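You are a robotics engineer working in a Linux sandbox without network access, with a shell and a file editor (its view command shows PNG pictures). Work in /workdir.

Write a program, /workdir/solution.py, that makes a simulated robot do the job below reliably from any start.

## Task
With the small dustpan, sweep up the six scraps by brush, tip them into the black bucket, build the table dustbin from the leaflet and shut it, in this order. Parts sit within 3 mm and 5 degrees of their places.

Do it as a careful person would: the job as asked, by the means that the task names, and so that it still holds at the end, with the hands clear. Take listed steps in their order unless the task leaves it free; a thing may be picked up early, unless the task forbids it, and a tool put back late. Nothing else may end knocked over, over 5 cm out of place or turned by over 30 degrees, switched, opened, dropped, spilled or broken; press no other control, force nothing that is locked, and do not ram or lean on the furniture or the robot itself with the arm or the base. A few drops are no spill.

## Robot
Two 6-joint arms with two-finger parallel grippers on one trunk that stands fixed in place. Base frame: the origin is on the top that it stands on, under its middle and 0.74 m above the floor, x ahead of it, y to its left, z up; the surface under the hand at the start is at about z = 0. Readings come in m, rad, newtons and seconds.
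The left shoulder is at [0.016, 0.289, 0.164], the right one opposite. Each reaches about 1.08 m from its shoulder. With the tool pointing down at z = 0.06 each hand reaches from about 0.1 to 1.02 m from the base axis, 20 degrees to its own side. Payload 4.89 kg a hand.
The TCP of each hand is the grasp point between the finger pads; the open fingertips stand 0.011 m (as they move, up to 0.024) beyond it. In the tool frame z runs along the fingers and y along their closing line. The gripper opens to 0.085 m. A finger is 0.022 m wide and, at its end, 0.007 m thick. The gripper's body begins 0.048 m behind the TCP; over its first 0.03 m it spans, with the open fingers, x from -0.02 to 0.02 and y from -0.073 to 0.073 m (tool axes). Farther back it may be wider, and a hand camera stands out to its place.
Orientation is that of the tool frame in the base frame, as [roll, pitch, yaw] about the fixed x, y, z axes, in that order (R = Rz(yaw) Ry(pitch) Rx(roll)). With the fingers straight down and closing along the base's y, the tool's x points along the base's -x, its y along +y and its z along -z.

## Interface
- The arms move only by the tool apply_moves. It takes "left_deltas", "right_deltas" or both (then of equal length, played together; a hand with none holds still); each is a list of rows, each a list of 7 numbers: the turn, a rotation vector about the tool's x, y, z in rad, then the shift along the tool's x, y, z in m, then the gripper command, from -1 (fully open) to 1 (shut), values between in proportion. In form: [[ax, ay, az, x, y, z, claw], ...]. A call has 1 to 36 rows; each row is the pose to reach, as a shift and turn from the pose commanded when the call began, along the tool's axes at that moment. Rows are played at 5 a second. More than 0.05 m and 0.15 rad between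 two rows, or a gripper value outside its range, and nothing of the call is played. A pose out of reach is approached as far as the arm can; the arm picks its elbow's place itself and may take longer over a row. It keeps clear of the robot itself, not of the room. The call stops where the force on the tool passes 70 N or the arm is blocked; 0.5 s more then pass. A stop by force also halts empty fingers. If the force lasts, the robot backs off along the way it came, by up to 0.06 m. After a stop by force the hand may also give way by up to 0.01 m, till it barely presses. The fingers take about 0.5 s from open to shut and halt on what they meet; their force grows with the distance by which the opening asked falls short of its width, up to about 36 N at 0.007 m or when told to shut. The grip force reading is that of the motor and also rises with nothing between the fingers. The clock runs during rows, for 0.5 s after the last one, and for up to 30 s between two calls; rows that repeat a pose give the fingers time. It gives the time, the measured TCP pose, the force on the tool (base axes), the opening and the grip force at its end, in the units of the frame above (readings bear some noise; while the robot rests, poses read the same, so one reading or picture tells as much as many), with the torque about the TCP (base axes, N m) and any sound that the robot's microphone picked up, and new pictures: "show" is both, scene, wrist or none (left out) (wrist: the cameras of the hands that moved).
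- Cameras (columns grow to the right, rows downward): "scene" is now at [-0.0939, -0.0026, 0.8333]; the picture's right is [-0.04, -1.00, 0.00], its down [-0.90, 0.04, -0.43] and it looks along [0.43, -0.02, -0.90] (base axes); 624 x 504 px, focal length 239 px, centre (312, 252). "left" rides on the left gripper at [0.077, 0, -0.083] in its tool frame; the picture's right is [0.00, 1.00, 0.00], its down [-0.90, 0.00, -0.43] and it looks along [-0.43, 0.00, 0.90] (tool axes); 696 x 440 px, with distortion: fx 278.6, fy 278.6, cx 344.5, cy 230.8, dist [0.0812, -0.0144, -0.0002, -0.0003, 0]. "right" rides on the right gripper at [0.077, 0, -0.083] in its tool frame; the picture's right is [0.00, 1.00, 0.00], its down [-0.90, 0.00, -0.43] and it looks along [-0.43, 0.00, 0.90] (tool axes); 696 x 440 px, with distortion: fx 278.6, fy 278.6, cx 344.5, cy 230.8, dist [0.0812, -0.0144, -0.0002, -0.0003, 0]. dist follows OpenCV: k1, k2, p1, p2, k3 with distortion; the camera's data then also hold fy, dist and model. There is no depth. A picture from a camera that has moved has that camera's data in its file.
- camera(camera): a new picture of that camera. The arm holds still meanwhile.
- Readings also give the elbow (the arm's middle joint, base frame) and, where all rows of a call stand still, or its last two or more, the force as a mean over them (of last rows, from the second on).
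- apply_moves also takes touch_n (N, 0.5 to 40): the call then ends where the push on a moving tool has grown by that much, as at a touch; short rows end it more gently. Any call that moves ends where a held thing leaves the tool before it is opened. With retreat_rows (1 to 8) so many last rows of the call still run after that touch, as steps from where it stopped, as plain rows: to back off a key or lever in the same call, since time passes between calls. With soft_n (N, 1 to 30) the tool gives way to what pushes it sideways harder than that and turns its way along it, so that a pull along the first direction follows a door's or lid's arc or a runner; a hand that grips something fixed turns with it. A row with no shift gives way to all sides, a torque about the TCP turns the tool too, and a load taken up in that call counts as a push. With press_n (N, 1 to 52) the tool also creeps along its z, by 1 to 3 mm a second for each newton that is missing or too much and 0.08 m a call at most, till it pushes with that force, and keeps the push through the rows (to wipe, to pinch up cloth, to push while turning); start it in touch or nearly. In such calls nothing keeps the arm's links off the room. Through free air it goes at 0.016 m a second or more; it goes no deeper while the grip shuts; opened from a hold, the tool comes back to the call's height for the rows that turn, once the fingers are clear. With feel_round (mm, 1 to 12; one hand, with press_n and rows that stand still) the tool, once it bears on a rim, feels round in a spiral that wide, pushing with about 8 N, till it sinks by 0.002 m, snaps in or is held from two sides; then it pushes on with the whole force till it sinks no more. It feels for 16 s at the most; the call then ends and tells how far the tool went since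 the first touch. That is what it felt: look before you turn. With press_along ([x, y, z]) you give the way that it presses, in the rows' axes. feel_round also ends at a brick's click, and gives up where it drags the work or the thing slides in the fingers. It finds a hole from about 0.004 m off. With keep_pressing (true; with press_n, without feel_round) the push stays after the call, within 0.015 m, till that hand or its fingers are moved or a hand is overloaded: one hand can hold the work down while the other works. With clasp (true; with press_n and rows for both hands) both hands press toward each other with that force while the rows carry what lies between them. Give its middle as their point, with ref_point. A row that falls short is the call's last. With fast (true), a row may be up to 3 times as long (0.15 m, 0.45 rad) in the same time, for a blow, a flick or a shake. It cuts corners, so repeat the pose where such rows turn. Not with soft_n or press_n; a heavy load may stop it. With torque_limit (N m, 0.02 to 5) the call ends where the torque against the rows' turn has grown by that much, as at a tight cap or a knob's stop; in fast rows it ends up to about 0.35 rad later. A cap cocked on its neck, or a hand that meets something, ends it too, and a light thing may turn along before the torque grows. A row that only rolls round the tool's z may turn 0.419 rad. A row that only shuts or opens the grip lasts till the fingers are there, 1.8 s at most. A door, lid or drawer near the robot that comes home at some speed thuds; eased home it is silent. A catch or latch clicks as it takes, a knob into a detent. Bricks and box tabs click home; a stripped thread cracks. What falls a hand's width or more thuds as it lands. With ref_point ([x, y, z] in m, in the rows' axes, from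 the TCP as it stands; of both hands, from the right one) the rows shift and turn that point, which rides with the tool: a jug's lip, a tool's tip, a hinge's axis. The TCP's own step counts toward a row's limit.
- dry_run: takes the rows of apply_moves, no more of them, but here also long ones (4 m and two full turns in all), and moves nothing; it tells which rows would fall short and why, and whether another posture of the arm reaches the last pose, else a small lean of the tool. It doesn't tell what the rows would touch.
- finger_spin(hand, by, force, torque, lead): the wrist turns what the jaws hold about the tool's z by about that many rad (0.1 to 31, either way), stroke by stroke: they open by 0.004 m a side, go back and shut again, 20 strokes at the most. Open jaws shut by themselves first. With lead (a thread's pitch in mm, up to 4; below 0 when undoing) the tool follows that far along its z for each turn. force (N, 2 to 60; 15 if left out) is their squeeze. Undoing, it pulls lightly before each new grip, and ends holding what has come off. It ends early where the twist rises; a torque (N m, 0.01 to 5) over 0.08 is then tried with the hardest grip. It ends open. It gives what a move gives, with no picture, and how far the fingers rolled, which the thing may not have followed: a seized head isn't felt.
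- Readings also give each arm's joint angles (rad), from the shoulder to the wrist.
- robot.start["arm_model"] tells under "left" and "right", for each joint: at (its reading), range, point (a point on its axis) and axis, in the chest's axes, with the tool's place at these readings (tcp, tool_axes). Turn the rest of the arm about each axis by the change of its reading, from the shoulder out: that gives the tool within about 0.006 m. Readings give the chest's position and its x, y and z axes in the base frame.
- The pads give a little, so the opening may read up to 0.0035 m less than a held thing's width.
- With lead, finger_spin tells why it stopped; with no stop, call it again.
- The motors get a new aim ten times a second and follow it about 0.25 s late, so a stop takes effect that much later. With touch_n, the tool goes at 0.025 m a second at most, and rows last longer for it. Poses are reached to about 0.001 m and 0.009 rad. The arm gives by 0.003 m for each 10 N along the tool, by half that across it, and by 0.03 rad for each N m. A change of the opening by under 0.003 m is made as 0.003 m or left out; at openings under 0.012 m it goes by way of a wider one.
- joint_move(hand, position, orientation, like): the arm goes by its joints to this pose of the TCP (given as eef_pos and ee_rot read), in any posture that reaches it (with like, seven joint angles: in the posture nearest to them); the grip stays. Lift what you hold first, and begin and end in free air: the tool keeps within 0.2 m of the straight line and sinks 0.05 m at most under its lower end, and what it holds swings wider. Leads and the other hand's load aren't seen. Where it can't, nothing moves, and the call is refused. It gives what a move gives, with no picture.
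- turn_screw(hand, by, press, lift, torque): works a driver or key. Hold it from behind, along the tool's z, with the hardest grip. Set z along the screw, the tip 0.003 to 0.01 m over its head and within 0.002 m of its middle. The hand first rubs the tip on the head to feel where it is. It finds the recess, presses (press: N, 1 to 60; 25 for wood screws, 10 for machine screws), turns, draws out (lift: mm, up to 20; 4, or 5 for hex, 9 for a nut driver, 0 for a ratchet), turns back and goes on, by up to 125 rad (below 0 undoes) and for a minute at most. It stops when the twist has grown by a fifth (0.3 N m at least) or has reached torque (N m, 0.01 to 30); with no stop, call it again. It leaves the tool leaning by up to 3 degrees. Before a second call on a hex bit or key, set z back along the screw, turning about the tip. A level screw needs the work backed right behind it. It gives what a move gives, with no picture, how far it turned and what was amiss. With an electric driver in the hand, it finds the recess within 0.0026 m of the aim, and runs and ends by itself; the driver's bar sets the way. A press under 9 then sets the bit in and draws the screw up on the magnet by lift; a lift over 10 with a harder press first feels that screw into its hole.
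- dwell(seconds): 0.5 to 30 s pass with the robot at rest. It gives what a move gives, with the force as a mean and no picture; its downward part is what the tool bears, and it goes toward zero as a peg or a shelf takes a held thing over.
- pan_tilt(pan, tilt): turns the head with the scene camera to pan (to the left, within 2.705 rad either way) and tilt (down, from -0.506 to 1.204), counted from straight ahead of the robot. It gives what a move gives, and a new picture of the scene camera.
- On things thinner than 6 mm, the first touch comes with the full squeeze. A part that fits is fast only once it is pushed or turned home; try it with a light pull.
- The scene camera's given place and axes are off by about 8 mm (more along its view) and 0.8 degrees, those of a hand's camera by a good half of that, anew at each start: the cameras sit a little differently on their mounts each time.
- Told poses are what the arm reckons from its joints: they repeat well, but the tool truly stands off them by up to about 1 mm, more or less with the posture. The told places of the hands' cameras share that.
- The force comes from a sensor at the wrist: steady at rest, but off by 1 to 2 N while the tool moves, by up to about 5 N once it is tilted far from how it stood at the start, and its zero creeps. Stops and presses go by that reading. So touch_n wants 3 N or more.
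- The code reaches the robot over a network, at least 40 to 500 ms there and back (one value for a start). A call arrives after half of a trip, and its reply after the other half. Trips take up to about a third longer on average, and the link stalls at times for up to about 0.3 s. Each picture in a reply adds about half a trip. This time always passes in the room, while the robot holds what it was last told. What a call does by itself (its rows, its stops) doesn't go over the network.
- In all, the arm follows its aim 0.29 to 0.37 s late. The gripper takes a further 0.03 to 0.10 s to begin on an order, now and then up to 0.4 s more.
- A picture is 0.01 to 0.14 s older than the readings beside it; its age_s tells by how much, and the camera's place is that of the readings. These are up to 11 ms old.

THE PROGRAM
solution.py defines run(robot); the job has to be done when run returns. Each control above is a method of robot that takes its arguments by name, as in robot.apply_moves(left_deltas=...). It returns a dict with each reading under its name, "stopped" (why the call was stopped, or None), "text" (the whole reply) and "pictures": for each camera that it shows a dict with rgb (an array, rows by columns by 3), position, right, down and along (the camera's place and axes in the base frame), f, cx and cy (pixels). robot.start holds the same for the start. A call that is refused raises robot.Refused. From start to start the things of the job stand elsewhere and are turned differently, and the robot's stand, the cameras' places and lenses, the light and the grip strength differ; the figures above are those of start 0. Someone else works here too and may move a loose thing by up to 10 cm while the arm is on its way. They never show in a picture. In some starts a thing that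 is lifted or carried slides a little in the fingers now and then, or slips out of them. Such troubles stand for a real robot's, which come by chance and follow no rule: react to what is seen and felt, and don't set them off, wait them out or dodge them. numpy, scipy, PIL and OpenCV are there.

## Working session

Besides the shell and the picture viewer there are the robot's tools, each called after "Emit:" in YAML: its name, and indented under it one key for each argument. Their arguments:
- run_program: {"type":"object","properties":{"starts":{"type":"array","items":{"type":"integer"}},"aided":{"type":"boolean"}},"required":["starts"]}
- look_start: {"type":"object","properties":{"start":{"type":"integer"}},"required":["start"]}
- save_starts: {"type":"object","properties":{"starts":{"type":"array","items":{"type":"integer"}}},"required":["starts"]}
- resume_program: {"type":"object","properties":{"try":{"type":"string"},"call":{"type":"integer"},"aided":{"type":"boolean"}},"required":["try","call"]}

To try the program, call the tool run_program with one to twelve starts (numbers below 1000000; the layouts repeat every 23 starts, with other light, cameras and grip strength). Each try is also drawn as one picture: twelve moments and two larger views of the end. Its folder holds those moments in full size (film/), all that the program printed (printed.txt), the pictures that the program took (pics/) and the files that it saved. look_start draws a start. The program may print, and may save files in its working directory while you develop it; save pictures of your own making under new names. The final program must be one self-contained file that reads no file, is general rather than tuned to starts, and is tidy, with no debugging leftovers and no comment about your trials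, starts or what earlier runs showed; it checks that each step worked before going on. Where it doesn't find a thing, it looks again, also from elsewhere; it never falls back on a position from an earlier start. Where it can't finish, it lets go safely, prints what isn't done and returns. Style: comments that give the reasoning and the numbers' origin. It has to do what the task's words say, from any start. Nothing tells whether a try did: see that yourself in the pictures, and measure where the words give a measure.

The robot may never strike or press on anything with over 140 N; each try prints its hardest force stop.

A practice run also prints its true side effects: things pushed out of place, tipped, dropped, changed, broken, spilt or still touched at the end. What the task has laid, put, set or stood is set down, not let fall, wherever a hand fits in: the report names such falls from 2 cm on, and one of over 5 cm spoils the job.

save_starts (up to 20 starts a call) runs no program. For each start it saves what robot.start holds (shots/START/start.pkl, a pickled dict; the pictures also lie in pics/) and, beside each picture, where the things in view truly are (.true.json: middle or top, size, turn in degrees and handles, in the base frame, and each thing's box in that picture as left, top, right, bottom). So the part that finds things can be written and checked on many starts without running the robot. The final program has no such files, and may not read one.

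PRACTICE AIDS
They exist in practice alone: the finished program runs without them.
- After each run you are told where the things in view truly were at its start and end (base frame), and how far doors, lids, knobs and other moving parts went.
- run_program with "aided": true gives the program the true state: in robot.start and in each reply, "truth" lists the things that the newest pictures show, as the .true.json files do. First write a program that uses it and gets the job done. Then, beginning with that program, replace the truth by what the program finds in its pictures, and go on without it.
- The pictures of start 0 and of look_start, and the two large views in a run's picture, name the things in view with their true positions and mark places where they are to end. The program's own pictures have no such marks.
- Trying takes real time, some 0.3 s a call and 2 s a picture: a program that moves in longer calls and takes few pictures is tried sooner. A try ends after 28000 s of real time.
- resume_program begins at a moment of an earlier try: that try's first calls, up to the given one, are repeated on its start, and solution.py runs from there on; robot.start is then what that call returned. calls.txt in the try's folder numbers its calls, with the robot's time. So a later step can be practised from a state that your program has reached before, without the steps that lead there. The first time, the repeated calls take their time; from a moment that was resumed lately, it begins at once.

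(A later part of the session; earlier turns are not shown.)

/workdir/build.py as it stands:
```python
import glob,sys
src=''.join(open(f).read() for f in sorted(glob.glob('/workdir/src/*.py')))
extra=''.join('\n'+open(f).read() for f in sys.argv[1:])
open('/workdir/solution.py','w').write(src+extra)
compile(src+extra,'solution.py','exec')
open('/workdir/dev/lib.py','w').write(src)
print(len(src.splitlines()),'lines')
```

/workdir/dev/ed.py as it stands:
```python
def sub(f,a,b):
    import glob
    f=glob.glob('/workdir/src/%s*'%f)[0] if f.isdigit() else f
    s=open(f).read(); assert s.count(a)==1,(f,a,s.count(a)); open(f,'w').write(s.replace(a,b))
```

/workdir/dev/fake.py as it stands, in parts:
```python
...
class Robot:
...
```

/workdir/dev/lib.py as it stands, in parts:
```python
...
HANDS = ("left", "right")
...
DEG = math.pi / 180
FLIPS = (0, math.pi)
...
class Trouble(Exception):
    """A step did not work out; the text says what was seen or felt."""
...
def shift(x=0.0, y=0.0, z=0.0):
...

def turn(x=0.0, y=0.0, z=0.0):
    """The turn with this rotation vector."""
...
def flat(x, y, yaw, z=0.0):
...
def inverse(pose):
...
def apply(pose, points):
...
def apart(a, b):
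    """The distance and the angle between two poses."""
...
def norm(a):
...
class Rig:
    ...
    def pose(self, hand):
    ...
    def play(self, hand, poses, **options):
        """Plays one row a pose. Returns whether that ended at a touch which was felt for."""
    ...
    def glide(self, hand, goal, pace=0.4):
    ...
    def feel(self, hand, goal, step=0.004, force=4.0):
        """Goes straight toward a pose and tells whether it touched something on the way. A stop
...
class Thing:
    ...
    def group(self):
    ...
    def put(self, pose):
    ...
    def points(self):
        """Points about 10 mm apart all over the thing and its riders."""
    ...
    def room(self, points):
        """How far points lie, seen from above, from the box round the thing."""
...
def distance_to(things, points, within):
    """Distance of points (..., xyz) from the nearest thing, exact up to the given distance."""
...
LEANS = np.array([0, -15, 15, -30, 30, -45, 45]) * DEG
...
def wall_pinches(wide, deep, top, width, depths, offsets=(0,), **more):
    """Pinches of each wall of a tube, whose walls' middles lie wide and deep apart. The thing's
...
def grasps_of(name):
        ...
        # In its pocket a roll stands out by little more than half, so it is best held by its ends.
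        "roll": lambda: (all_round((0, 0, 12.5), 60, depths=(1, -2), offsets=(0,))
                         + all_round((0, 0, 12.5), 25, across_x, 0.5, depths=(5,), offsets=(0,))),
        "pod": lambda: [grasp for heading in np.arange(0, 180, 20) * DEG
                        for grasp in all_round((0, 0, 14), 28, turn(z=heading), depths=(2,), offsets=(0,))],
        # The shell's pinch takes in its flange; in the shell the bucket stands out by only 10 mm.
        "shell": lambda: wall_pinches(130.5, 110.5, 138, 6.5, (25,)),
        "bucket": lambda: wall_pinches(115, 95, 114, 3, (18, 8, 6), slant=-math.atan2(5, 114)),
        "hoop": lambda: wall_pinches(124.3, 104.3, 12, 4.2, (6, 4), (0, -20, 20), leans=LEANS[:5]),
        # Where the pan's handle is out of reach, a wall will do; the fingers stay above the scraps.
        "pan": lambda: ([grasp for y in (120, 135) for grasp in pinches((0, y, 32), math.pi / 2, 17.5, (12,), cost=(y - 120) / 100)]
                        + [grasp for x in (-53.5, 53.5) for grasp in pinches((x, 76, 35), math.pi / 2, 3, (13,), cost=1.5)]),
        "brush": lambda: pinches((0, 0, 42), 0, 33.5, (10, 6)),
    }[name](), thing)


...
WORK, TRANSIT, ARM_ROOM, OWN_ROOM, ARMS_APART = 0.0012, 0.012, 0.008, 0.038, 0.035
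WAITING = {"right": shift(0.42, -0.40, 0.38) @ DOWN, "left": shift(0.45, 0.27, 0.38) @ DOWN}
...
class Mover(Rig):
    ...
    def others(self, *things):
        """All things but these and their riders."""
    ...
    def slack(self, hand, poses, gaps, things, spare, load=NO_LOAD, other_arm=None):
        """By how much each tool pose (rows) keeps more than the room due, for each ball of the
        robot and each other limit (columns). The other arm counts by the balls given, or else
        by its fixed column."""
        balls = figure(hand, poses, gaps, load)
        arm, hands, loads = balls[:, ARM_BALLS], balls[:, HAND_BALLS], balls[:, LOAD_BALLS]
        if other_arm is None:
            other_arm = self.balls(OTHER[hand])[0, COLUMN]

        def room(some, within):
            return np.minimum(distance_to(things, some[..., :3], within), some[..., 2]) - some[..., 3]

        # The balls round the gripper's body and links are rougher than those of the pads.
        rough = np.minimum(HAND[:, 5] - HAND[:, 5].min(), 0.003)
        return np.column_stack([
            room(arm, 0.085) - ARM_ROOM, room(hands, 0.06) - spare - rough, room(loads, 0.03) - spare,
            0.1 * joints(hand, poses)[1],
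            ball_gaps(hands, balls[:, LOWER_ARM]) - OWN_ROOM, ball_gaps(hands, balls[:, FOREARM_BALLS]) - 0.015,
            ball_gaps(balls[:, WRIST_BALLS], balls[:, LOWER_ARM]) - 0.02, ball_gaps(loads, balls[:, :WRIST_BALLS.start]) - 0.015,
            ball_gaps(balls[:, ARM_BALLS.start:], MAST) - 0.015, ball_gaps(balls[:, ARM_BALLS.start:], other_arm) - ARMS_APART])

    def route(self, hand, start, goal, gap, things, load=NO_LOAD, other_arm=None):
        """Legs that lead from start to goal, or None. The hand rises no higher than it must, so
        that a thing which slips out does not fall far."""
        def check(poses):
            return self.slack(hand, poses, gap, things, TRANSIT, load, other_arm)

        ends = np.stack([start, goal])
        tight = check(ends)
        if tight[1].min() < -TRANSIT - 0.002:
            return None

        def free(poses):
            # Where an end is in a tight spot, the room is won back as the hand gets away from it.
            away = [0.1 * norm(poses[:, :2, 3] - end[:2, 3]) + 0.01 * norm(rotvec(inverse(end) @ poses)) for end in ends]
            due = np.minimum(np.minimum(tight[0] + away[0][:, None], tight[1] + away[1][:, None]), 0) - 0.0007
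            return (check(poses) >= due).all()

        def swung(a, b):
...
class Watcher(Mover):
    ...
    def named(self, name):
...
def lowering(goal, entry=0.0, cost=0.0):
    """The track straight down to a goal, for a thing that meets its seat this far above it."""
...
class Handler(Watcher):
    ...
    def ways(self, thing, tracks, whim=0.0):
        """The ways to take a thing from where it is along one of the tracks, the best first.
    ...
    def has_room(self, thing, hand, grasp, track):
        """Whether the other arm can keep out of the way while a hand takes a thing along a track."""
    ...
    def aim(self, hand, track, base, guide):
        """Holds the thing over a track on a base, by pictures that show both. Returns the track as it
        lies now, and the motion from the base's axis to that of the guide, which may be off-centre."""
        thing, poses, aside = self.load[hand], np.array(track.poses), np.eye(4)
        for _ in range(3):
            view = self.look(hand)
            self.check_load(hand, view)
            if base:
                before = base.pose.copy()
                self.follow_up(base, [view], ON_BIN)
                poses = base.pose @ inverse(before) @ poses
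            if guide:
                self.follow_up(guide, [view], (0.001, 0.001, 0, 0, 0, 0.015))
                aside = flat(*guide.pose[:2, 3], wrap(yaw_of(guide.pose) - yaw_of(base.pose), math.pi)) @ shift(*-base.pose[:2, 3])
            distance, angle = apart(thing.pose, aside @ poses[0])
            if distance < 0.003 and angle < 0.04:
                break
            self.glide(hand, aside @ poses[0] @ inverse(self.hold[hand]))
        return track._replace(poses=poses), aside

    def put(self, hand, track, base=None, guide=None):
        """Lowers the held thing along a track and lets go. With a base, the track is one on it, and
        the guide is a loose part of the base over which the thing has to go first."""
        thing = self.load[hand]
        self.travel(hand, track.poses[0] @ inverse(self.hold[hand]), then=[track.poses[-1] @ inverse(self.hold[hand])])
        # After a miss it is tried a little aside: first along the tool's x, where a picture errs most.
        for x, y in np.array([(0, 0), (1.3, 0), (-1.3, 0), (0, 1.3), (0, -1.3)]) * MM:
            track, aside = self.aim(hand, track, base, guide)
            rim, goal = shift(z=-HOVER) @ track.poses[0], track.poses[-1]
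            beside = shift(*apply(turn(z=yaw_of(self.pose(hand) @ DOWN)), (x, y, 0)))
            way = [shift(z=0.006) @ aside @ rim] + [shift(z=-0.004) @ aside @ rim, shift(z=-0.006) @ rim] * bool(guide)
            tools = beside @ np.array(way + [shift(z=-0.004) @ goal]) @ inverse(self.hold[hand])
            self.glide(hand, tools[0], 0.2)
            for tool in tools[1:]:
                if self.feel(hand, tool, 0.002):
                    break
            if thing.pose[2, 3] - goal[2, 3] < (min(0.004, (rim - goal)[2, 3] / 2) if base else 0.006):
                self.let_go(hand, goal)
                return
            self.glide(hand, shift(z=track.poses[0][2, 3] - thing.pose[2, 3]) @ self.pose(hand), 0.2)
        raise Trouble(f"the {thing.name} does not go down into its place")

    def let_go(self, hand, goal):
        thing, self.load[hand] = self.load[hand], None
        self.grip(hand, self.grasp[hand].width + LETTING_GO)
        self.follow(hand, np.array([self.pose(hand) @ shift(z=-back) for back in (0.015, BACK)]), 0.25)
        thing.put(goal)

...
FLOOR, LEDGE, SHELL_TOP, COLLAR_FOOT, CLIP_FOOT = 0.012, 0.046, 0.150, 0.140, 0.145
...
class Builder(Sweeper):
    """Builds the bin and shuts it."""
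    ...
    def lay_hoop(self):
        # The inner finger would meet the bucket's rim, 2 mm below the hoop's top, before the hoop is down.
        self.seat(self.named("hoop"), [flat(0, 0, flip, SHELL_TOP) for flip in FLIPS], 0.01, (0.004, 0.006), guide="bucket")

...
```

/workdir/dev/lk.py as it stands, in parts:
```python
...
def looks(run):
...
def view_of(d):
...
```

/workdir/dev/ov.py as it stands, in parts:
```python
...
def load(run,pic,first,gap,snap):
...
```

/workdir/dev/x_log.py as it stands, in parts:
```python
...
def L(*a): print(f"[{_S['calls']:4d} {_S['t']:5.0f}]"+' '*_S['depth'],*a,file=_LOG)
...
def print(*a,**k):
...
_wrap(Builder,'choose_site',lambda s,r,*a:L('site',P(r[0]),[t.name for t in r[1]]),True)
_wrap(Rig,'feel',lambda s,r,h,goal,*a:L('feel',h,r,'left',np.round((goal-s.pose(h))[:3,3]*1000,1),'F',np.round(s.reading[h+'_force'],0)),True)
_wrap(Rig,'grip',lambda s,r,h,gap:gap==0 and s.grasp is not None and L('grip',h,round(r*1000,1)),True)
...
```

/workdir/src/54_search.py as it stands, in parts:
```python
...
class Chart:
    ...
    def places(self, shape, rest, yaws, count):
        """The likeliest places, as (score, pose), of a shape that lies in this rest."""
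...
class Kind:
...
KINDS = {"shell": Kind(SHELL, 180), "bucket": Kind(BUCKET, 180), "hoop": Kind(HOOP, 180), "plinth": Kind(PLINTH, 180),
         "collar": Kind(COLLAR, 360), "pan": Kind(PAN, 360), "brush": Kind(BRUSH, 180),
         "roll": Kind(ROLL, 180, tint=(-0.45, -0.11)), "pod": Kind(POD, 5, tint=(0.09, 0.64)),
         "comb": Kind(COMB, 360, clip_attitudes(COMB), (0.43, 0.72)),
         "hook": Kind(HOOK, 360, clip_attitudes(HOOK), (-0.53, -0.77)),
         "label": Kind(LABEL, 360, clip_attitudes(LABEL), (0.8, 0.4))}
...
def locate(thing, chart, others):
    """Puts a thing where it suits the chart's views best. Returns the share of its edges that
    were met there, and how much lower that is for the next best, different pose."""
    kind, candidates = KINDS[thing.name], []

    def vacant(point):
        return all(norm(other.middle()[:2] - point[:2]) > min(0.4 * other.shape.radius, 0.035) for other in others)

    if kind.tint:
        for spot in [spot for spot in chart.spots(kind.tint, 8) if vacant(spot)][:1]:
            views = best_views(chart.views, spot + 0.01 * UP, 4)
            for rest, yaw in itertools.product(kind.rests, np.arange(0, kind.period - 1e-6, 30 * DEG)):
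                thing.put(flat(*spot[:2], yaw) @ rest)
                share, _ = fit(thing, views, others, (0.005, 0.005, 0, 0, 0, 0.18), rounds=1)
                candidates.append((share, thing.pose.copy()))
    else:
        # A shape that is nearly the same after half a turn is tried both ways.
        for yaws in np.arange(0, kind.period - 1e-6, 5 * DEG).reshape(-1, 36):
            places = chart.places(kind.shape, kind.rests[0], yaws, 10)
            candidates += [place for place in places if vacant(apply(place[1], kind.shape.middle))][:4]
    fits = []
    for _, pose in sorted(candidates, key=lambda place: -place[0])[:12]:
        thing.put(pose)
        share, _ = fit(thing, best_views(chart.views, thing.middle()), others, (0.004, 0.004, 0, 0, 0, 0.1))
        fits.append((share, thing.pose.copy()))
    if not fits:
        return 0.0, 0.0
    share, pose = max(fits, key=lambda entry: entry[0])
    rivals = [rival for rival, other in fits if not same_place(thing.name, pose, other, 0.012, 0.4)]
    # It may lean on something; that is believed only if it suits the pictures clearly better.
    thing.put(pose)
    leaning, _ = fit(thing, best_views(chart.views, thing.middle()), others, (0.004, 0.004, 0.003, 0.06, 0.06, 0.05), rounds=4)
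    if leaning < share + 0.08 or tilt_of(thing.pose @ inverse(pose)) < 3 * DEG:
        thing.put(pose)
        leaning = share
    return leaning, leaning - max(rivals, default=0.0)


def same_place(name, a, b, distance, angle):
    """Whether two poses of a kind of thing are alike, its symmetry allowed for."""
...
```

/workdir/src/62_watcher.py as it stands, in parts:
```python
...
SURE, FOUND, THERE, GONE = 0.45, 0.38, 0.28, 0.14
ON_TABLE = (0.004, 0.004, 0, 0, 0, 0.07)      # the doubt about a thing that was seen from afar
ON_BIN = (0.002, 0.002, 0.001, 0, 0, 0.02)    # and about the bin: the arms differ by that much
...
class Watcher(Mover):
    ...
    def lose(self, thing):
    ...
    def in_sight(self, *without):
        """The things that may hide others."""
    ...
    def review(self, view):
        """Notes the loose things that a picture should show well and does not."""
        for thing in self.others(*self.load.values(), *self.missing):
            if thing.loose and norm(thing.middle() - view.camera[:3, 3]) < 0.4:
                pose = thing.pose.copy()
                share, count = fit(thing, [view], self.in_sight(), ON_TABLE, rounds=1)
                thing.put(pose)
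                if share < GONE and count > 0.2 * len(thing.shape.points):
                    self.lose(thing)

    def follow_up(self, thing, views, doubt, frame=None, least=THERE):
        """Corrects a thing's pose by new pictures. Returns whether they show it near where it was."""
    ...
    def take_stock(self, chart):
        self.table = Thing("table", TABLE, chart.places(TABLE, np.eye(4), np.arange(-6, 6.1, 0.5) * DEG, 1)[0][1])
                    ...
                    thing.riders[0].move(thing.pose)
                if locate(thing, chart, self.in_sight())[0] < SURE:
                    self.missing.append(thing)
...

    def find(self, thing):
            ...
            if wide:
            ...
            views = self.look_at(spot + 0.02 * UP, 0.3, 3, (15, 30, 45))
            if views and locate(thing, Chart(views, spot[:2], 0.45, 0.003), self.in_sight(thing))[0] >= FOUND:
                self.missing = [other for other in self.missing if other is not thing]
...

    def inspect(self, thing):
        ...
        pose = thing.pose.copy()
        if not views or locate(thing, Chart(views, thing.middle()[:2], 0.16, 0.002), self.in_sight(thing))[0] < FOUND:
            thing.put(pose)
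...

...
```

```bash
cd /workdir; ./lg | cut -c1-190
```

```text
[ 193     0] pick hoop <left w4 c0.00 at[ 0. 52. 29.] lean0>
[ 197   460]  fu hoop pic44 0.71/288 d[1.  0.3 0. ] 0.0deg (409.2 241.7 -0.0 y79 t0.0)  | true-mid [ 1. -1.  0.] y-101.0 t0
[ 199   466]  feel left False left [-0.5 -0.1 -0.1] F [-1.  0.  0.]
[ 200   468]  grip left 4.1
[ 202   470]  hold hoop pic45 0.61/197 0.66/191  d[ 1.1  0.8 -0.5] r[ 0.5 -0.3 -0. ] (408.2 241.7 25.3 y78 t0.7)  | true-mid [ 1. -1. -0.] y-102.0 t0
[ 205   480] hold hoop pic46 0.62/197 0.66/190  d[ 1.2  0.8 -0.3] r[ 0.3 -0.2 -0. ] (408.3 241.5 24.5 y78 t0.5)  | true-mid [ 1. -0. -0.] y-102.0 t0
[ 205   480] gap 0.0041 31.3
[ 208   490] hold hoop pic47 0.62/197 0.64/198  d[ 1.1  0.8 -0.2] r[ 0.2 -0.2 -0.1] (408.3 241.7 24.9 y78 t0.4)  | true-mid [ 1. -1. -1.] y-102.0 t0
[ 208   490] gap 0.0041 31.3
[ 208   490] put left to(409.2 241.7 -0.0 y79 t0.0)
[ 210   492]  hold hoop pic48 0.61/197 0.66/189  d[ 1.1  0.8 -0.1] r[ 0.1 -0.2 -0. ] (409.1 242.9 24.3 y79 t0.6)  | true-mid [ 1. -1. -0.] y-101.0 t1
[ 212   496]  feel left True left [-0.1  0.3 -3.9] F [-0.  0.  1.]
[ 214   501] pick hoop <left w4 c0.00 at[ 0. 52. 27.] lean0>
[ 217   504]  fu hoop pic49 0.69/283 d[-0.4  1.1  0. ] 0.1deg (408.8 242.9 -0.0 y79 t0.0)  | true-mid [ 1. -1.  0.] y-101.0 t0
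[ 219   510]  feel left False left [-0.2 -0.1  0.1] F [-0.  0.  0.]
[ 220   512]  grip left 4.1
[ 222   514]  hold hoop pic50 0.64/196 0.64/196  d[ 1.   0.8 -0.7] r[ 0.7 -0.5 -0.1] (407.9 243.1 25.3 y79 t0.9)  | true-mid [ 1. -1. -0.] y-101.0 t0
[ 225   524] hold hoop pic51 0.63/195 0.64/196  d[ 1.1  0.8 -0.5] r[ 0.6 -0.2 -0. ] (408.3 243.0 25.7 y79 t0.6)  | true-mid [ 1. -1. -1.] y-101.0 t0
[ 225   524] gap 0.0041 31.3
[ 228   534] hold hoop pic52 0.61/196 0.62/196  d[ 1.1  0.8 -0.5] r[ 0.5 -0.3 -0.1] (408.0 242.6 25.0 y79 t0.6)  | true-mid [ 1. -1. -0.] y-101.0 t0
[ 228   534] gap 0.0041 31.5
[ 228   534] put left to(408.8 242.9 -0.0 y79 t0.0)
[ 230   536]  hold hoop pic53 0.61/196 0.64/192  d[ 1.1  0.8 -0.4] r[ 0.5 -0.3 -0.1] (408.5 243.9 25.7 y79 t0.2)  | true-mid [ 1. -1. -1.] y-101.0 t1
[ 232   540]  feel left True left [-0.3 -0.  -3.8] F [-0.  0.  1.]
[ 234   545] pick hoop <left w4 c0.00 at[ 0. 52. 26.] lean0>
[ 237   548]  fu hoop pic54 0.68/281 d[-0.3  1.5  0. ] 0.0deg (408.5 244.4 -0.0 y79 t0.0)  | true-mid [ 1. -1.  0.] y-101.0 t0
[ 239   554]  feel left False left [-0.3  0.5 -0.3] F [-0.  0.  0.]
[ 240   556]  grip left 4.1
[ 242   558]  hold hoop pic55 0.63/194 0.63/195  d[ 0.9  0.8 -0.7] r[ 0.7 -0.2 -0.1] (408.0 245.2 25.0 y79 t0.7)  | true-mid [ 1. -1. -0.] y-101.0 t0
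[ 245   568] hold hoop pic56 0.63/194 0.64/195  d[ 0.9  0.8 -0.5] r[ 0.5 -0.2 -0.1] (407.6 245.3 25.0 y79 t0.6)  | true-mid [ 0. -1. -0.] y-101.0 t1
[ 245   568] gap 0.0041 31.3
[ 248   578] hold hoop pic57 0.62/194 0.65/192  d[ 0.9  0.8 -0.4] r[ 0.4 -0.3 -0.1] (407.4 245.4 24.9 y79 t0.7)  | true-mid [ 1. -1. -1.] y-101.0 t1
[ 248   578] gap 0.0041 31.2
[ 248   578] put left to(408.5 244.4 -0.0 y79 t0.0)
[ 250   579]  hold hoop pic58 0.63/194 0.65/186  d[ 0.9  0.8 -0.4] r[ 0.4 -0.3 -0.1] (409.1 245.4 24.8 y79 t0.2)  | true-mid [ 1. -1. -1.] y-101.0 t1
[ 252   584]  feel left True left [ 0.2  0.1 -4. ] F [-0. -0.  1.]
```

```bash
cd /workdir/dev; export OMP_NUM_THREADS=1; cat why.py; cat > st.py <<'E'
# a Builder in the state of a recorded look
from lk import *
import fake
def state(run,pic,snap=None):
    LK=looks(run); d=LK[pic]; v,T=view_of(d); r=fake.Robot(0); j=Builder(r); j.things=T; j.table=j.named('table')
    for t in j.named('plinth').group()*bool(j.named('plinth').riders): t.loose=False
    for h in HANDS:
        p=next((LK[k]['fingers'] for k in sorted(LK,reverse=True) if k<=pic and LK[k]['hand']==h and k==pic),WAITING[h])
        r.r[h+'_eef_pos']=p[:3,3]; r.r[h+'_ee_rot']=Rotation.from_matrix(p[:3,:3]).as_euler('xyz')
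    j.reading=r.r; return j,v,d
E
cat > h5.py <<'E'
from st import *
from why import why
j,v,d=state('042',56); hoop=j.named('hoop'); hoop.put(flat(0.3113,0.1337,31*DEG)); pl=j.named('plinth')
tracks=[lowering(pl.pose@flat(0,0,f,SHELL_TOP+s),0.01-s,100*s) for f in FLIPS for s in (0.004,0.006)]
W=j.ways(hoop,tracks); print(len(W))
for w in W[:8]:
    here=lowering(hoop.pose); print(w.hand,w.grasp.pose[:3,3].round(3),j.has_room(hoop,w.hand,w.grasp,w.track),j.has_room(hoop,w.hand,w.grasp,here),j.route(w.hand,here.poses[0]@w.grasp.pose,w.track.poses[0]@w.grasp.pose,w.grasp.width,j.others(hoop),apply(inverse(hoop.pose@w.grasp.pose),hoop.points())) is not None)
print(distance_to(j.others(hoop),hoop.points(),0.05).min())
E
python3 h5.py
```

```text
from lib import *
def why(job,hand,poses,gap=None,things=None,spare=TRANSIT,load=NO_LOAD,other=None):
    things=job.others(job.load[hand]) if things is None else things; gap=job.gap(hand) if gap is None else gap
    S=job.slack(hand,poses,gap,things,spare,load,other); nh=len(HAND)
    names=[f'arm{i+4}' for i in range(43)]+[f'hand{i}' for i in range(nh)]+['load']*len(load)+['joints','own','forearm','wrist','loadarm','mast','other']
    B=figure(hand,poses,gap,load)[:,4:]; out=[]
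    for i,r in enumerate(S):
        if r.min()<0:
            c=r.argmin(); t=''
            if c<B.shape[1]: t=min(things,key=lambda t:t.distance(B[i,c:c+1,:3])[0]).name if things else ''
            if names[c]=='joints': q=joints(hand,poses[i:i+1])[0][0]; t=str(int(np.minimum(q-JOINT_LOW,JOINT_HIGH-q).argmin())+1)
            out.append(f'{i}:{names[c]}/{t}{r.min()*1000:.0f}')
    return f'n={len(poses)} '+' '.join(out[::1+len(out)//6])
18
left [0.    0.052 0.033] True True False
left [0.    0.052 0.033] True True False
left [0.    0.052 0.033] True True False
left [0.    0.052 0.031] True True False
left [0.02  0.052 0.033] True True False
left [ 0.062 -0.     0.033] True True False
left [ 0.062 -0.     0.033] True True False
left [0.02  0.052 0.033] True True False
-0.0003498569
```

```bash
cd /workdir; cat > /tmp/p.py <<'E'
import sys; sys.path.insert(0,'/workdir/dev')
from ed import sub
sub('56','''        "hoop": lambda: wall_pinches(124.3, 104.3, 12, 4.2, (6, 4), (0, -20, 20), leans=LEANS[:5]),''',
'''        # The hoop droops out of a pinch that takes in less than two thirds of its height.
        "hoop": lambda: wall_pinches(124.3, 104.3, 12, 4.2, (8,), (0, -20, 20), leans=LEANS[:5]),''')
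sub('80','0.01, (0.004, 0.006), guide','0.01, (0.0075, 0.0085), guide')
sub('64','''            self.glide(hand, tools[0], 0.2)
            for tool in tools[1:]:
                if self.feel(hand, tool, 0.002):
                    break
            if thing.pose[2, 3] - goal[2, 3] < (min(0.004, (rim - goal)[2, 3] / 2) if base else 0.006):
                self.let_go(hand, goal)
                return
''','''            self.glide(hand, tools[0], 0.2)
            if base:      # a second, short move takes out what the first one missed
                self.glide(hand, tools[0], 0.2)
            for tool in tools[1:]:
                if self.feel(hand, tool, 0.002):
                    break
            seated = goal[2, 3] + (min(0.004, (rim - goal)[2, 3] - 0.002) if base else 0.006)
            if seated < thing.pose[2, 3] < rim[2, 3] - 0.002:      # it has glanced off the rim
                self.feel(hand, tools[-1], 0.002)
            if thing.pose[2, 3] < seated:
                self.let_go(hand, goal)
                return
''')
sub('64','''        thing, self.load[hand] = self.load[hand], None
''','''        thing, self.load[hand] = self.load[hand], None
        # Fingers that bear on something would drag it as they open.
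        self.play(hand, [shift(z=0.0005) @ self.pose(hand)])
''')
sub('60','room(loads, 0.03) - spare,','room(loads, 0.03) - 1.7 * spare,')
sub('60','''        # The balls round the gripper's body and links are rougher than those of the pads.
''','''        # The balls round the gripper's body and links are rougher than those of the pads, and a load may sag.
''')
sub('60','''        if tight[1].min() < -TRANSIT - 0.002:
''','''        if self.slack(hand, ends[1:], gap, things, 0, load, other_arm).min() < -0.002:
''')
sub('54','''    kind, candidates = KINDS[thing.name], []
''','''    # The half-built bin is known by the last of its large parts.
    mark = [part for part in thing.group() if part is thing or part.name in ("shell", "collar")][-1]
    kind, seat, candidates, before = KINDS[mark.name], inverse(thing.pose) @ mark.pose, [], thing.pose.copy()
''')
sub('54','''            places = chart.places(kind.shape, kind.rests[0], yaws, 10)
            candidates += [place for place in places if vacant(apply(place[1], kind.shape.middle))][:4]
''','''            places = chart.places(kind.shape, kind.rests[0] @ seat, yaws, 10)
            candidates += [(score, pose @ inverse(seat)) for score, pose in places if vacant(apply(pose, kind.shape.middle))][:4]
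''')
sub('54','''    rivals = [rival for rival, other in fits if not same_place(thing.name, pose, other, 0.012, 0.4)]
''','''    if kind.period == math.pi:
        pose = min((pose @ turn(z=flip) for flip in FLIPS), key=lambda flipped: apart(flipped, before)[1])
''')
sub('54','''    return leaning, leaning - max(rivals, default=0.0)''','''    return leaning''')
sub('54','''        return 0.0, 0.0
    share, pose''','''        return 0.0
    share, pose''')
sub('54','''Returns the share of its edges that
    were met there, and how much lower that is for the next best, different pose."""''','''Returns the share of its edges met there."""''')
s=open('/workdir/src/62_watcher.py').read()
s=s.replace('self.in_sight())[0] < SURE','self.in_sight()) < SURE').replace('self.in_sight(thing))[0] >= FOUND','self.in_sight(thing)) >= FOUND').replace('self.in_sight(thing))[0] < FOUND','self.in_sight(thing)) < FOUND')
open('/workdir/src/62_watcher.py','w').write(s)
sub('62','''        """Notes the loose things that a picture should show well and does not."""''','''        """Notes the loose things, or the bin, that a picture should show well and does not."""''')
sub('62','''            if thing.loose and norm(''','''            if (thing.loose or thing.name == "plinth") and norm(''')
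sub('62','''count > 0.2 * len(thing.shape.points):''','''count > 0.2 * max(len(part.shape.points) for part in thing.group()):''')
sub('64','''                self.follow_up(base, [view], ON_BIN)
''','''                if not self.follow_up(base, [view], ON_BIN, least=SURE) and not self.follow_up(base, [view], ON_TABLE):
                    self.lose(base)
                    raise Trouble("the bin is not where it was")
''')
sub('dev/x_log.py','''L('feel',h,r,'left',np.round((goal-s.pose(h))[:3,3]*1000,1),'F',np.round(s.reading[h+'_force'],0))''','''L('feel',h,r,'left',np.round(((goal-s.pose(h))@(s.hold[h] if s.load[h] else np.eye(4)))[:3,3]*1000,1),'F',np.round(s.reading[h+'_force'],0))''')
E
python3 /tmp/p.py; grep -n "period" src/54_search.py | head; python3 -c "
import math; print(180*(math.pi/180)==math.pi)"; echo '{"snap":"/workdir/runs/042_start5/snap7.pkl"}' > dev/cfg.json; python3 build.py dev/x_log.py; cat > lg <<'E'
#!/bin/bash
cat /workdir/runs/${1:-$(ls /workdir/runs | tail -1)}/log.txt | sed 's/stopped in row.*tool got/TOUCH/; s/true-mid/T/; s/  */ /g' | grep -v -E "feel .* False|\] grip " | cut -c1-${W:-170}
E
```

```text
148:    def __init__(self, shape, period, attitudes=(np.eye(4),), tint=None):
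149:        self.shape, self.period, self.tint = shape, period * DEG, tint
181:            for rest, yaw in itertools.product(kind.rests, np.arange(0, kind.period - 1e-6, 30 * DEG)):
187:        for yaws in np.arange(0, kind.period - 1e-6, 5 * DEG).reshape(-1, 36):
198:    if kind.period == math.pi:
211:    middle, period, between = KINDS[name].shape.middle, KINDS[name].period, inverse(a) @ b
213:            and max(tilt_of(between), abs(wrap(yaw_of(between), period))) < angle)
True
2432 lines
```

```bash
cd /workdir && cat dev/cfg.json && wc -l src/*.py solution.py && cat dev/x_log.py && cat lg
```

```text
{"snap":"/workdir/runs/042_start5/snap7.pkl"}
   117 src/10_geometry.py
   147 src/20_body.py
    91 src/30_rig.py
   113 src/40_shapes.py
    62 src/41_parts.py
   241 src/50_sight.py
    43 src/52_calibration.py
   215 src/54_search.py
    83 src/56_grasps.py
   181 src/60_mover.py
   183 src/62_watcher.py
   420 src/64_handler.py
   285 src/70_sweep.py
   226 src/80_build.py
    25 src/90_run.py
  2558 solution.py
  4990 total
# ---- development wrapper: logging, snapshots, resume ----
import time as _time, pickle as _pickle, os as _os, traceback as _tb, json as _json
_LOG=open('log.txt','w',buffering=1); _S=dict(calls=0,depth=0,t=0.0,truth={},t0=_time.time(),pics=0)
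def L(*a): print(f"[{_S['calls']:4d} {_S['t']:5.0f}]"+' '*_S['depth'],*a,file=_LOG)
_print=print
def print(*a,**k):
    if 'file' not in k: L('PRINT',*a)
    _print(*a,**k)
class _Proxy:
    def __init__(s,r): s.r=r; s.start=r.start; s.Refused=r.Refused
    def __getattr__(s,n):
        f=getattr(s.r,n)
        def g(**k):
            _S['calls']+=1; out=f(**k); _S['t']=out.get('t',_S['t']) or _S['t']
            if n=='camera':
                _S['pics']+=1
                _S['truth']=out.get('truth') or []
            if out.get('stopped') and 'as much as was asked' not in out['stopped']: L('STOPPED',out['stopped'][:200])
            _S['text']=out.get('text',''); _S['last']=k
            if out.get('heard'): L('HEARD',out['heard'])
            if 'press_n' in k: L('press',k['press_n'],*[f"{h} z{out[h+'_eef_pos'][2]:.4f} F{np.round(out[h+'_force'],0)}" for h in HANDS])
            return out
        return g
_TN={'bin plinth':'plinth','bin shell':'shell','black bucket':'bucket','liner hoop':'hoop','lid collar':'collar','small dustpan':'pan','hand brush':'brush','small bag roll':'roll','charcoal pod':'pod','brush comb':'comb','brush hook':'hook','label clip':'label'}
def P(p): return f"({p[0,3]*1000:.1f} {p[1,3]*1000:.1f} {p[2,3]*1000:.1f} y{yaw_of(p)/DEG:.0f} t{tilt_of(p)/DEG:.1f})"
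def _true(thing):
    c=[t for t in _S['truth'] if _TN.get(t['name'])==thing.name]
    if not c: return ''
    pts=np.concatenate([apply(t.pose,t.shape.skin) for t in (thing.group() if thing.name=='collar' else [thing])])
    t=min(c,key=lambda t:norm(np.array(t['centre'])-thing.middle()))
    return f" | true-mid {np.round((np.array(t['centre'])-thing.middle())*1000,0)} y{t['yaw']} t{t['tilt']}"
def _d(a):
    if isinstance(a,Thing): return a.name
    if isinstance(a,Way): return f"<{a.hand} w{a.grasp.width*1000:.0f} c{a.cost:.2f} at{np.round(a.grasp.pose[:3,3]*1000)} lean{lean_of(a.track.poses[-1]@a.grasp.pose)/DEG:.0f}>"
    if isinstance(a,Track): return 'to'+P(a.poses[-1])
    if isinstance(a,np.ndarray): return P(a) if a.shape==(4,4) else str(np.round(a,3)) if a.size<5 else ''
    if isinstance(a,(str,int,float,bool,np.bool_)): return str(round(a,3) if isinstance(a,float) else a)
    return ''
def _wrap(cls,name,after=None,quiet=False):
    f=getattr(cls,name)
    def g(self,*a,**k):
        if not quiet: L(name,*filter(None,map(_d,a))); _S['depth']+=1
        try: r=f(self,*a,**k)
        except Exception as e:
            if not getattr(e,'logged',0): e.logged=1; L('RAISE',type(e).__name__,e,'in',name); 'short' in str(e) and L('TEXT',[l[:200] for l in _S['text'].split('\n') if 'row' in l or 'reach' in l],*[f"{h} {P(self.pose(h))} q{np.round(self.reading[h+'_joint angles'],2)}" for h in HANDS])
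            raise
        finally:
            if not quiet: _S['depth']-=1
        if after: after(self,r,*a)
        return r
    setattr(cls,name,g)
_fit=fit; _last=[0,0]
def fit(*a,**k):
    r=_fit(*a,**k); _last[:]=r; _fits.append(r); return r
_locate=locate
def locate(t,c,o):
    r=_locate(t,c,o); L('locate',t.name,np.round(r,2),P(t.pose),_true(t)); return r
_fu=Watcher.follow_up
def _follow_up(self,t,views,doubt,frame=None,**k):
    b=t.pose.copy(); m=t.middle(); r=_fu(self,t,views,doubt,frame,**k)
    L(f"fu {t.name} pic{_S['pics']} {'' if r else 'NOT '}{_last[0]:.2f}/{_last[1]} d{np.round((t.middle()-m)*1000,1)} {apart(b,t.pose)[1]/DEG:.1f}deg",P(t.pose),_true(t)); return r
Watcher.follow_up=_follow_up
for _n in 'survey find inspect lose scan'.split(): _wrap(Watcher,_n)
for _n in 'pick put bring put_aside put_back'.split(): _wrap(Handler,_n)
for _n in 'set_up brush_in tip'.split(): _wrap(Sweeper,_n)
for _n in 'seat press shut_lid'.split(): _wrap(Builder,_n)
_wrap(Sweeper,'stroke',lambda s,r,*a:L('stroke',r),True)
_LK=[]; _look=Watcher.look
def _look2(self,hand):
    things=[(t.name,t.pose.copy(),[self.things.index(r) for r in t.riders]) for t in self.things]
    v=_look(self,hand); _LK.append(dict(pic=_S['pics'],hand=hand,camera=v.camera,fingers=v.fingers[0].pose,gap=self.gap(hand),body=v.body,lens=v.lens,bend=v.bend,things=things,
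        load=self.things.index(self.load[hand]) if self.load[hand] else None,truth=_S['truth'],sum=int(v.rgb.sum())))
    with open('looks.pkl','ab') as f: _pickle.dump(_LK.pop(),f)
    return v
Watcher.look=_look2
_FL=[]
def _floor(s,r,h,view):
    if s.load[h].name=='pan': _FL.append((_S['pics'],*floor_of(s.load[h],view))); _pickle.dump(_FL,open('floors.pkl','wb'))
_cl=Handler.check_load; _fits=[]
def _check_load(s,h,view):
    del _fits[:]; t=s.load[h]; g=s.gripped[h]
    try: _cl(s,h,view)
    finally:
        d=s.hold[h]@inverse(g); m=apply(g,t.shape.middle)
        L(f"hold {t.name} pic{_S['pics']}",*[f'{a:.2f}/{b}' for a,b in _fits],'SLID' if s.gripped[h] is not g else '',f"d{np.round((apply(d,m)-m)*1000,1)} r{np.round(rotvec(d)/DEG,1)}",P(t.pose),_true(t))
    _floor(s,None,h,view)
Handler.check_load=_check_load
_wrap(Sweeper,'look_for_scraps',lambda s,r,*a:L('scraps pic',_S['pics'],[tuple(int(v) for v in np.round(apply(inverse(a[2].pose) if len(a)>2 else np.eye(4),x.pose[:3,3])[:2]*1000)) for x in s.scraps()]),True)
_wrap(Builder,'choose_site',lambda s,r,*a:L('site',P(r[0]),[t.name for t in r[1]]),True)
_wrap(Rig,'feel',lambda s,r,h,goal,*a:L('feel',h,r,'left',np.round(((goal-s.pose(h))@(s.hold[h] if s.load[h] else np.eye(4)))[:3,3]*1000,1),'F',np.round(s.reading[h+'_force'],0)),True)
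_wrap(Rig,'grip',lambda s,r,h,gap:gap==0 and s.grasp is not None and L('grip',h,round(r*1000,1)),True)
_wrap(Mover,'travel',None,True)
_SH={'leaflet':LEAFLET,'table':TABLE,'lid':LID,'scrap':SCRAP}
def _snap(job,step):
    T=job.things; ix=lambda ts:[T.index(t) for t in ts]
    tw=lambda t:(t.name,t.pose)
    _pickle.dump(dict(step=step,calls=_S['calls'],pics=_S['pics'],things=[(t.name,t.pose,t.loose,ix(t.riders)) for t in T],mount=job.mount,mount_error=job.mount_error,claw=job.claw,
        missing=ix(job.missing),inspected=ix(job.inspected),homes=[(T.index(t),p) for t,p in job.homes.items()],reserved={k:[tw(t) for t in v] for k,v in job.reserved.items() if isinstance(k,str)}),open(f'snap{step}.pkl','wb'))
def _restore(job,path):
    d=_pickle.load(open(path,'rb'))
    mk=lambda n,p:Thing(n,_SH[n] if n in _SH else KINDS[n].shape if n in KINDS else Shape([Prism(200,180,0,150)]),p)
    T=job.things=[mk(n,p) for n,p,_,_ in d['things']]
    for t,(_,_,loose,r) in zip(T,d['things']): t.loose=loose; t.riders=[T[i] for i in r]
    job.table=job.named('table'); job.mount,job.mount_error,job.claw=d['mount'],d['mount_error'],d['claw']
    job.missing=[T[i] for i in d['missing']]; job.inspected=[T[i] for i in d['inspected']]; job.homes={T[i]:p for i,p in d['homes']}
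    job.reserved={k:[mk(*t) for t in v] for k,v in d['reserved'].items()}; _S['calls']=d['calls']; _S['pics']=d['pics']
    return d['step']
def run(robot):
    cfg=_json.load(open('/workdir/dev/cfg.json')); px=_Proxy(robot)
    if cfg.get('snap'):
        px.start=dict(robot.start,pictures={h:dict(position=[0,0,0],right=[1,0,0],down=[0,1,0],along=[0,0,1]) for h in HANDS})
    job=Builder(px); first=_restore(job,cfg['snap']) if cfg.get('snap') else 0
    if cfg.get('exp'):
        try: exec(open(cfg['exp']).read(),dict(globals(),job=job,cfg=cfg))
        except Exception: L(_tb.format_exc())
        if not cfg.get('go'): return
    try:
        for i,(what,step) in enumerate(steps_of(job).items()):
            if i<first or i in cfg.get('skip',[]): continue
            if i>cfg.get('last',99): break
            if i: _snap(job,i)
            L(f'==== {i} {what} (real {_time.time()-_S["t0"]:.0f}s)'); step()
    except (Trouble,Stuck) as e: print('Stopped:',e)
    except Exception: L(_tb.format_exc()); print('CRASH')
    job.stand_clear(); L(f'END real {_time.time()-_S["t0"]:.0f}s cpu {_time.process_time():.0f}')
#!/bin/bash
cat /workdir/runs/${1:-$(ls /workdir/runs | tail -1)}/log.txt | sed 's/stopped in row.*tool got/TOUCH/; s/true-mid/T/; s/  */ /g' | grep -v -E "feel .* False|\] grip " | cut -c1-${W:-170}
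```

Emit:
resume_program:
  try: "042_start5"
  call: 193
  aided: true

```text
start 5: the program ran to its end; ended at 1151 s after 292 calls; force stops 0; side effects: none; picture: runs/045_start5/film.png
truly, at the start (base frame, m): small dustpan middle [0.195, -0.226, 0.02], turned -93.0 degrees; black bucket middle [0.323, 0.497, 0.057], turned 112.0 degrees; bin plinth middle [0.241, 0.092, 0.011], turned -156.0 degrees; small bag roll middle [0.534, -0.17, 0.013], turned -54.0 degrees; small bag roll middle [0.403, -0.121, 0.013], turned -145.0 degrees; charcoal pod middle [0.37, -0.044, 0.012], turned -15.0 degrees; liner hoop middle [0.41, 0.241, 0.006], turned -101.0 degrees; bin shell middle [0.238, 0.296, 0.069], turned -86.0 degrees; lid collar middle [0.563, 0.449, 0.018], turned 6.0 degrees; brush comb middle [0.356, 0.071, 0.011], turned -105.0 degrees; brush hook middle [0.381, 0.011, 0.012], turned 40.0 degrees; label clip middle [0.453, 0.072, 0.009], turned -20.0 degrees; table bin lid middle [0.556, 0.518, 0.085], turned to 96.0 degrees (shut 0.0, open 96.0); leaflet middle [0.614, 0.118, 0.133], turned -90.0 degrees; hand brush middle [0.435, -0.192, 0.042], turned -10.0 degrees; bristles middle [0.436, -0.184, 0.015], turned to -0.0 degrees (shut -45.0, open 45.0)
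truly, at the end (base frame, m): small dustpan middle [0.195, -0.226, 0.02], turned -93.0 degrees; bin plinth middle [0.218, 0.06, 0.011], turned 91.0 degrees; bin shell middle [0.218, 0.06, 0.081], turned 91.0 degrees; lid collar middle [0.205, 0.06, 0.158], turned -89.0 degrees; brush comb middle [0.219, -0.031, 0.156], turned -89.0 degrees; brush hook middle [0.216, 0.153, 0.157], turned -88.0 degrees; label clip middle [0.14, 0.059, 0.156], turned -89.0 degrees; leaflet middle [0.614, 0.118, 0.133], turned -90.0 degrees; table bin lid middle [0.218, 0.06, 0.171], turned to 0.2 degrees (shut 0.0, open 96.0); hand brush middle [0.435, -0.192, 0.042], turned -10.0 degrees; bristles middle [0.433, -0.201, 0.015], turned to -0.0 degrees (shut -45.0, open 45.0); bristles middle [0.436, -0.184, 0.015], turned to -0.0 degrees (shut -45.0, open 45.0)
truly, parts that move: table bin lid turns from 0 (shut) to 96 (open) degrees: 96 at the start, -0 to 96 on the way, 0.2 at the end; bristles turns from -45 (shut) to 45 (open) degrees: -0 at the start, -0 to -0 on the way, -0 at the end; bristles turns from -45 (shut) to 45 (open) degrees: -0 at the start, -0 to -0 on the way, -0 at the end; bristles turns from -45 (shut) to 45 (open) degrees: -0 at the start, -0 to -0 on the way, -0 at the end
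Trouble: the collar is not where it was.
```

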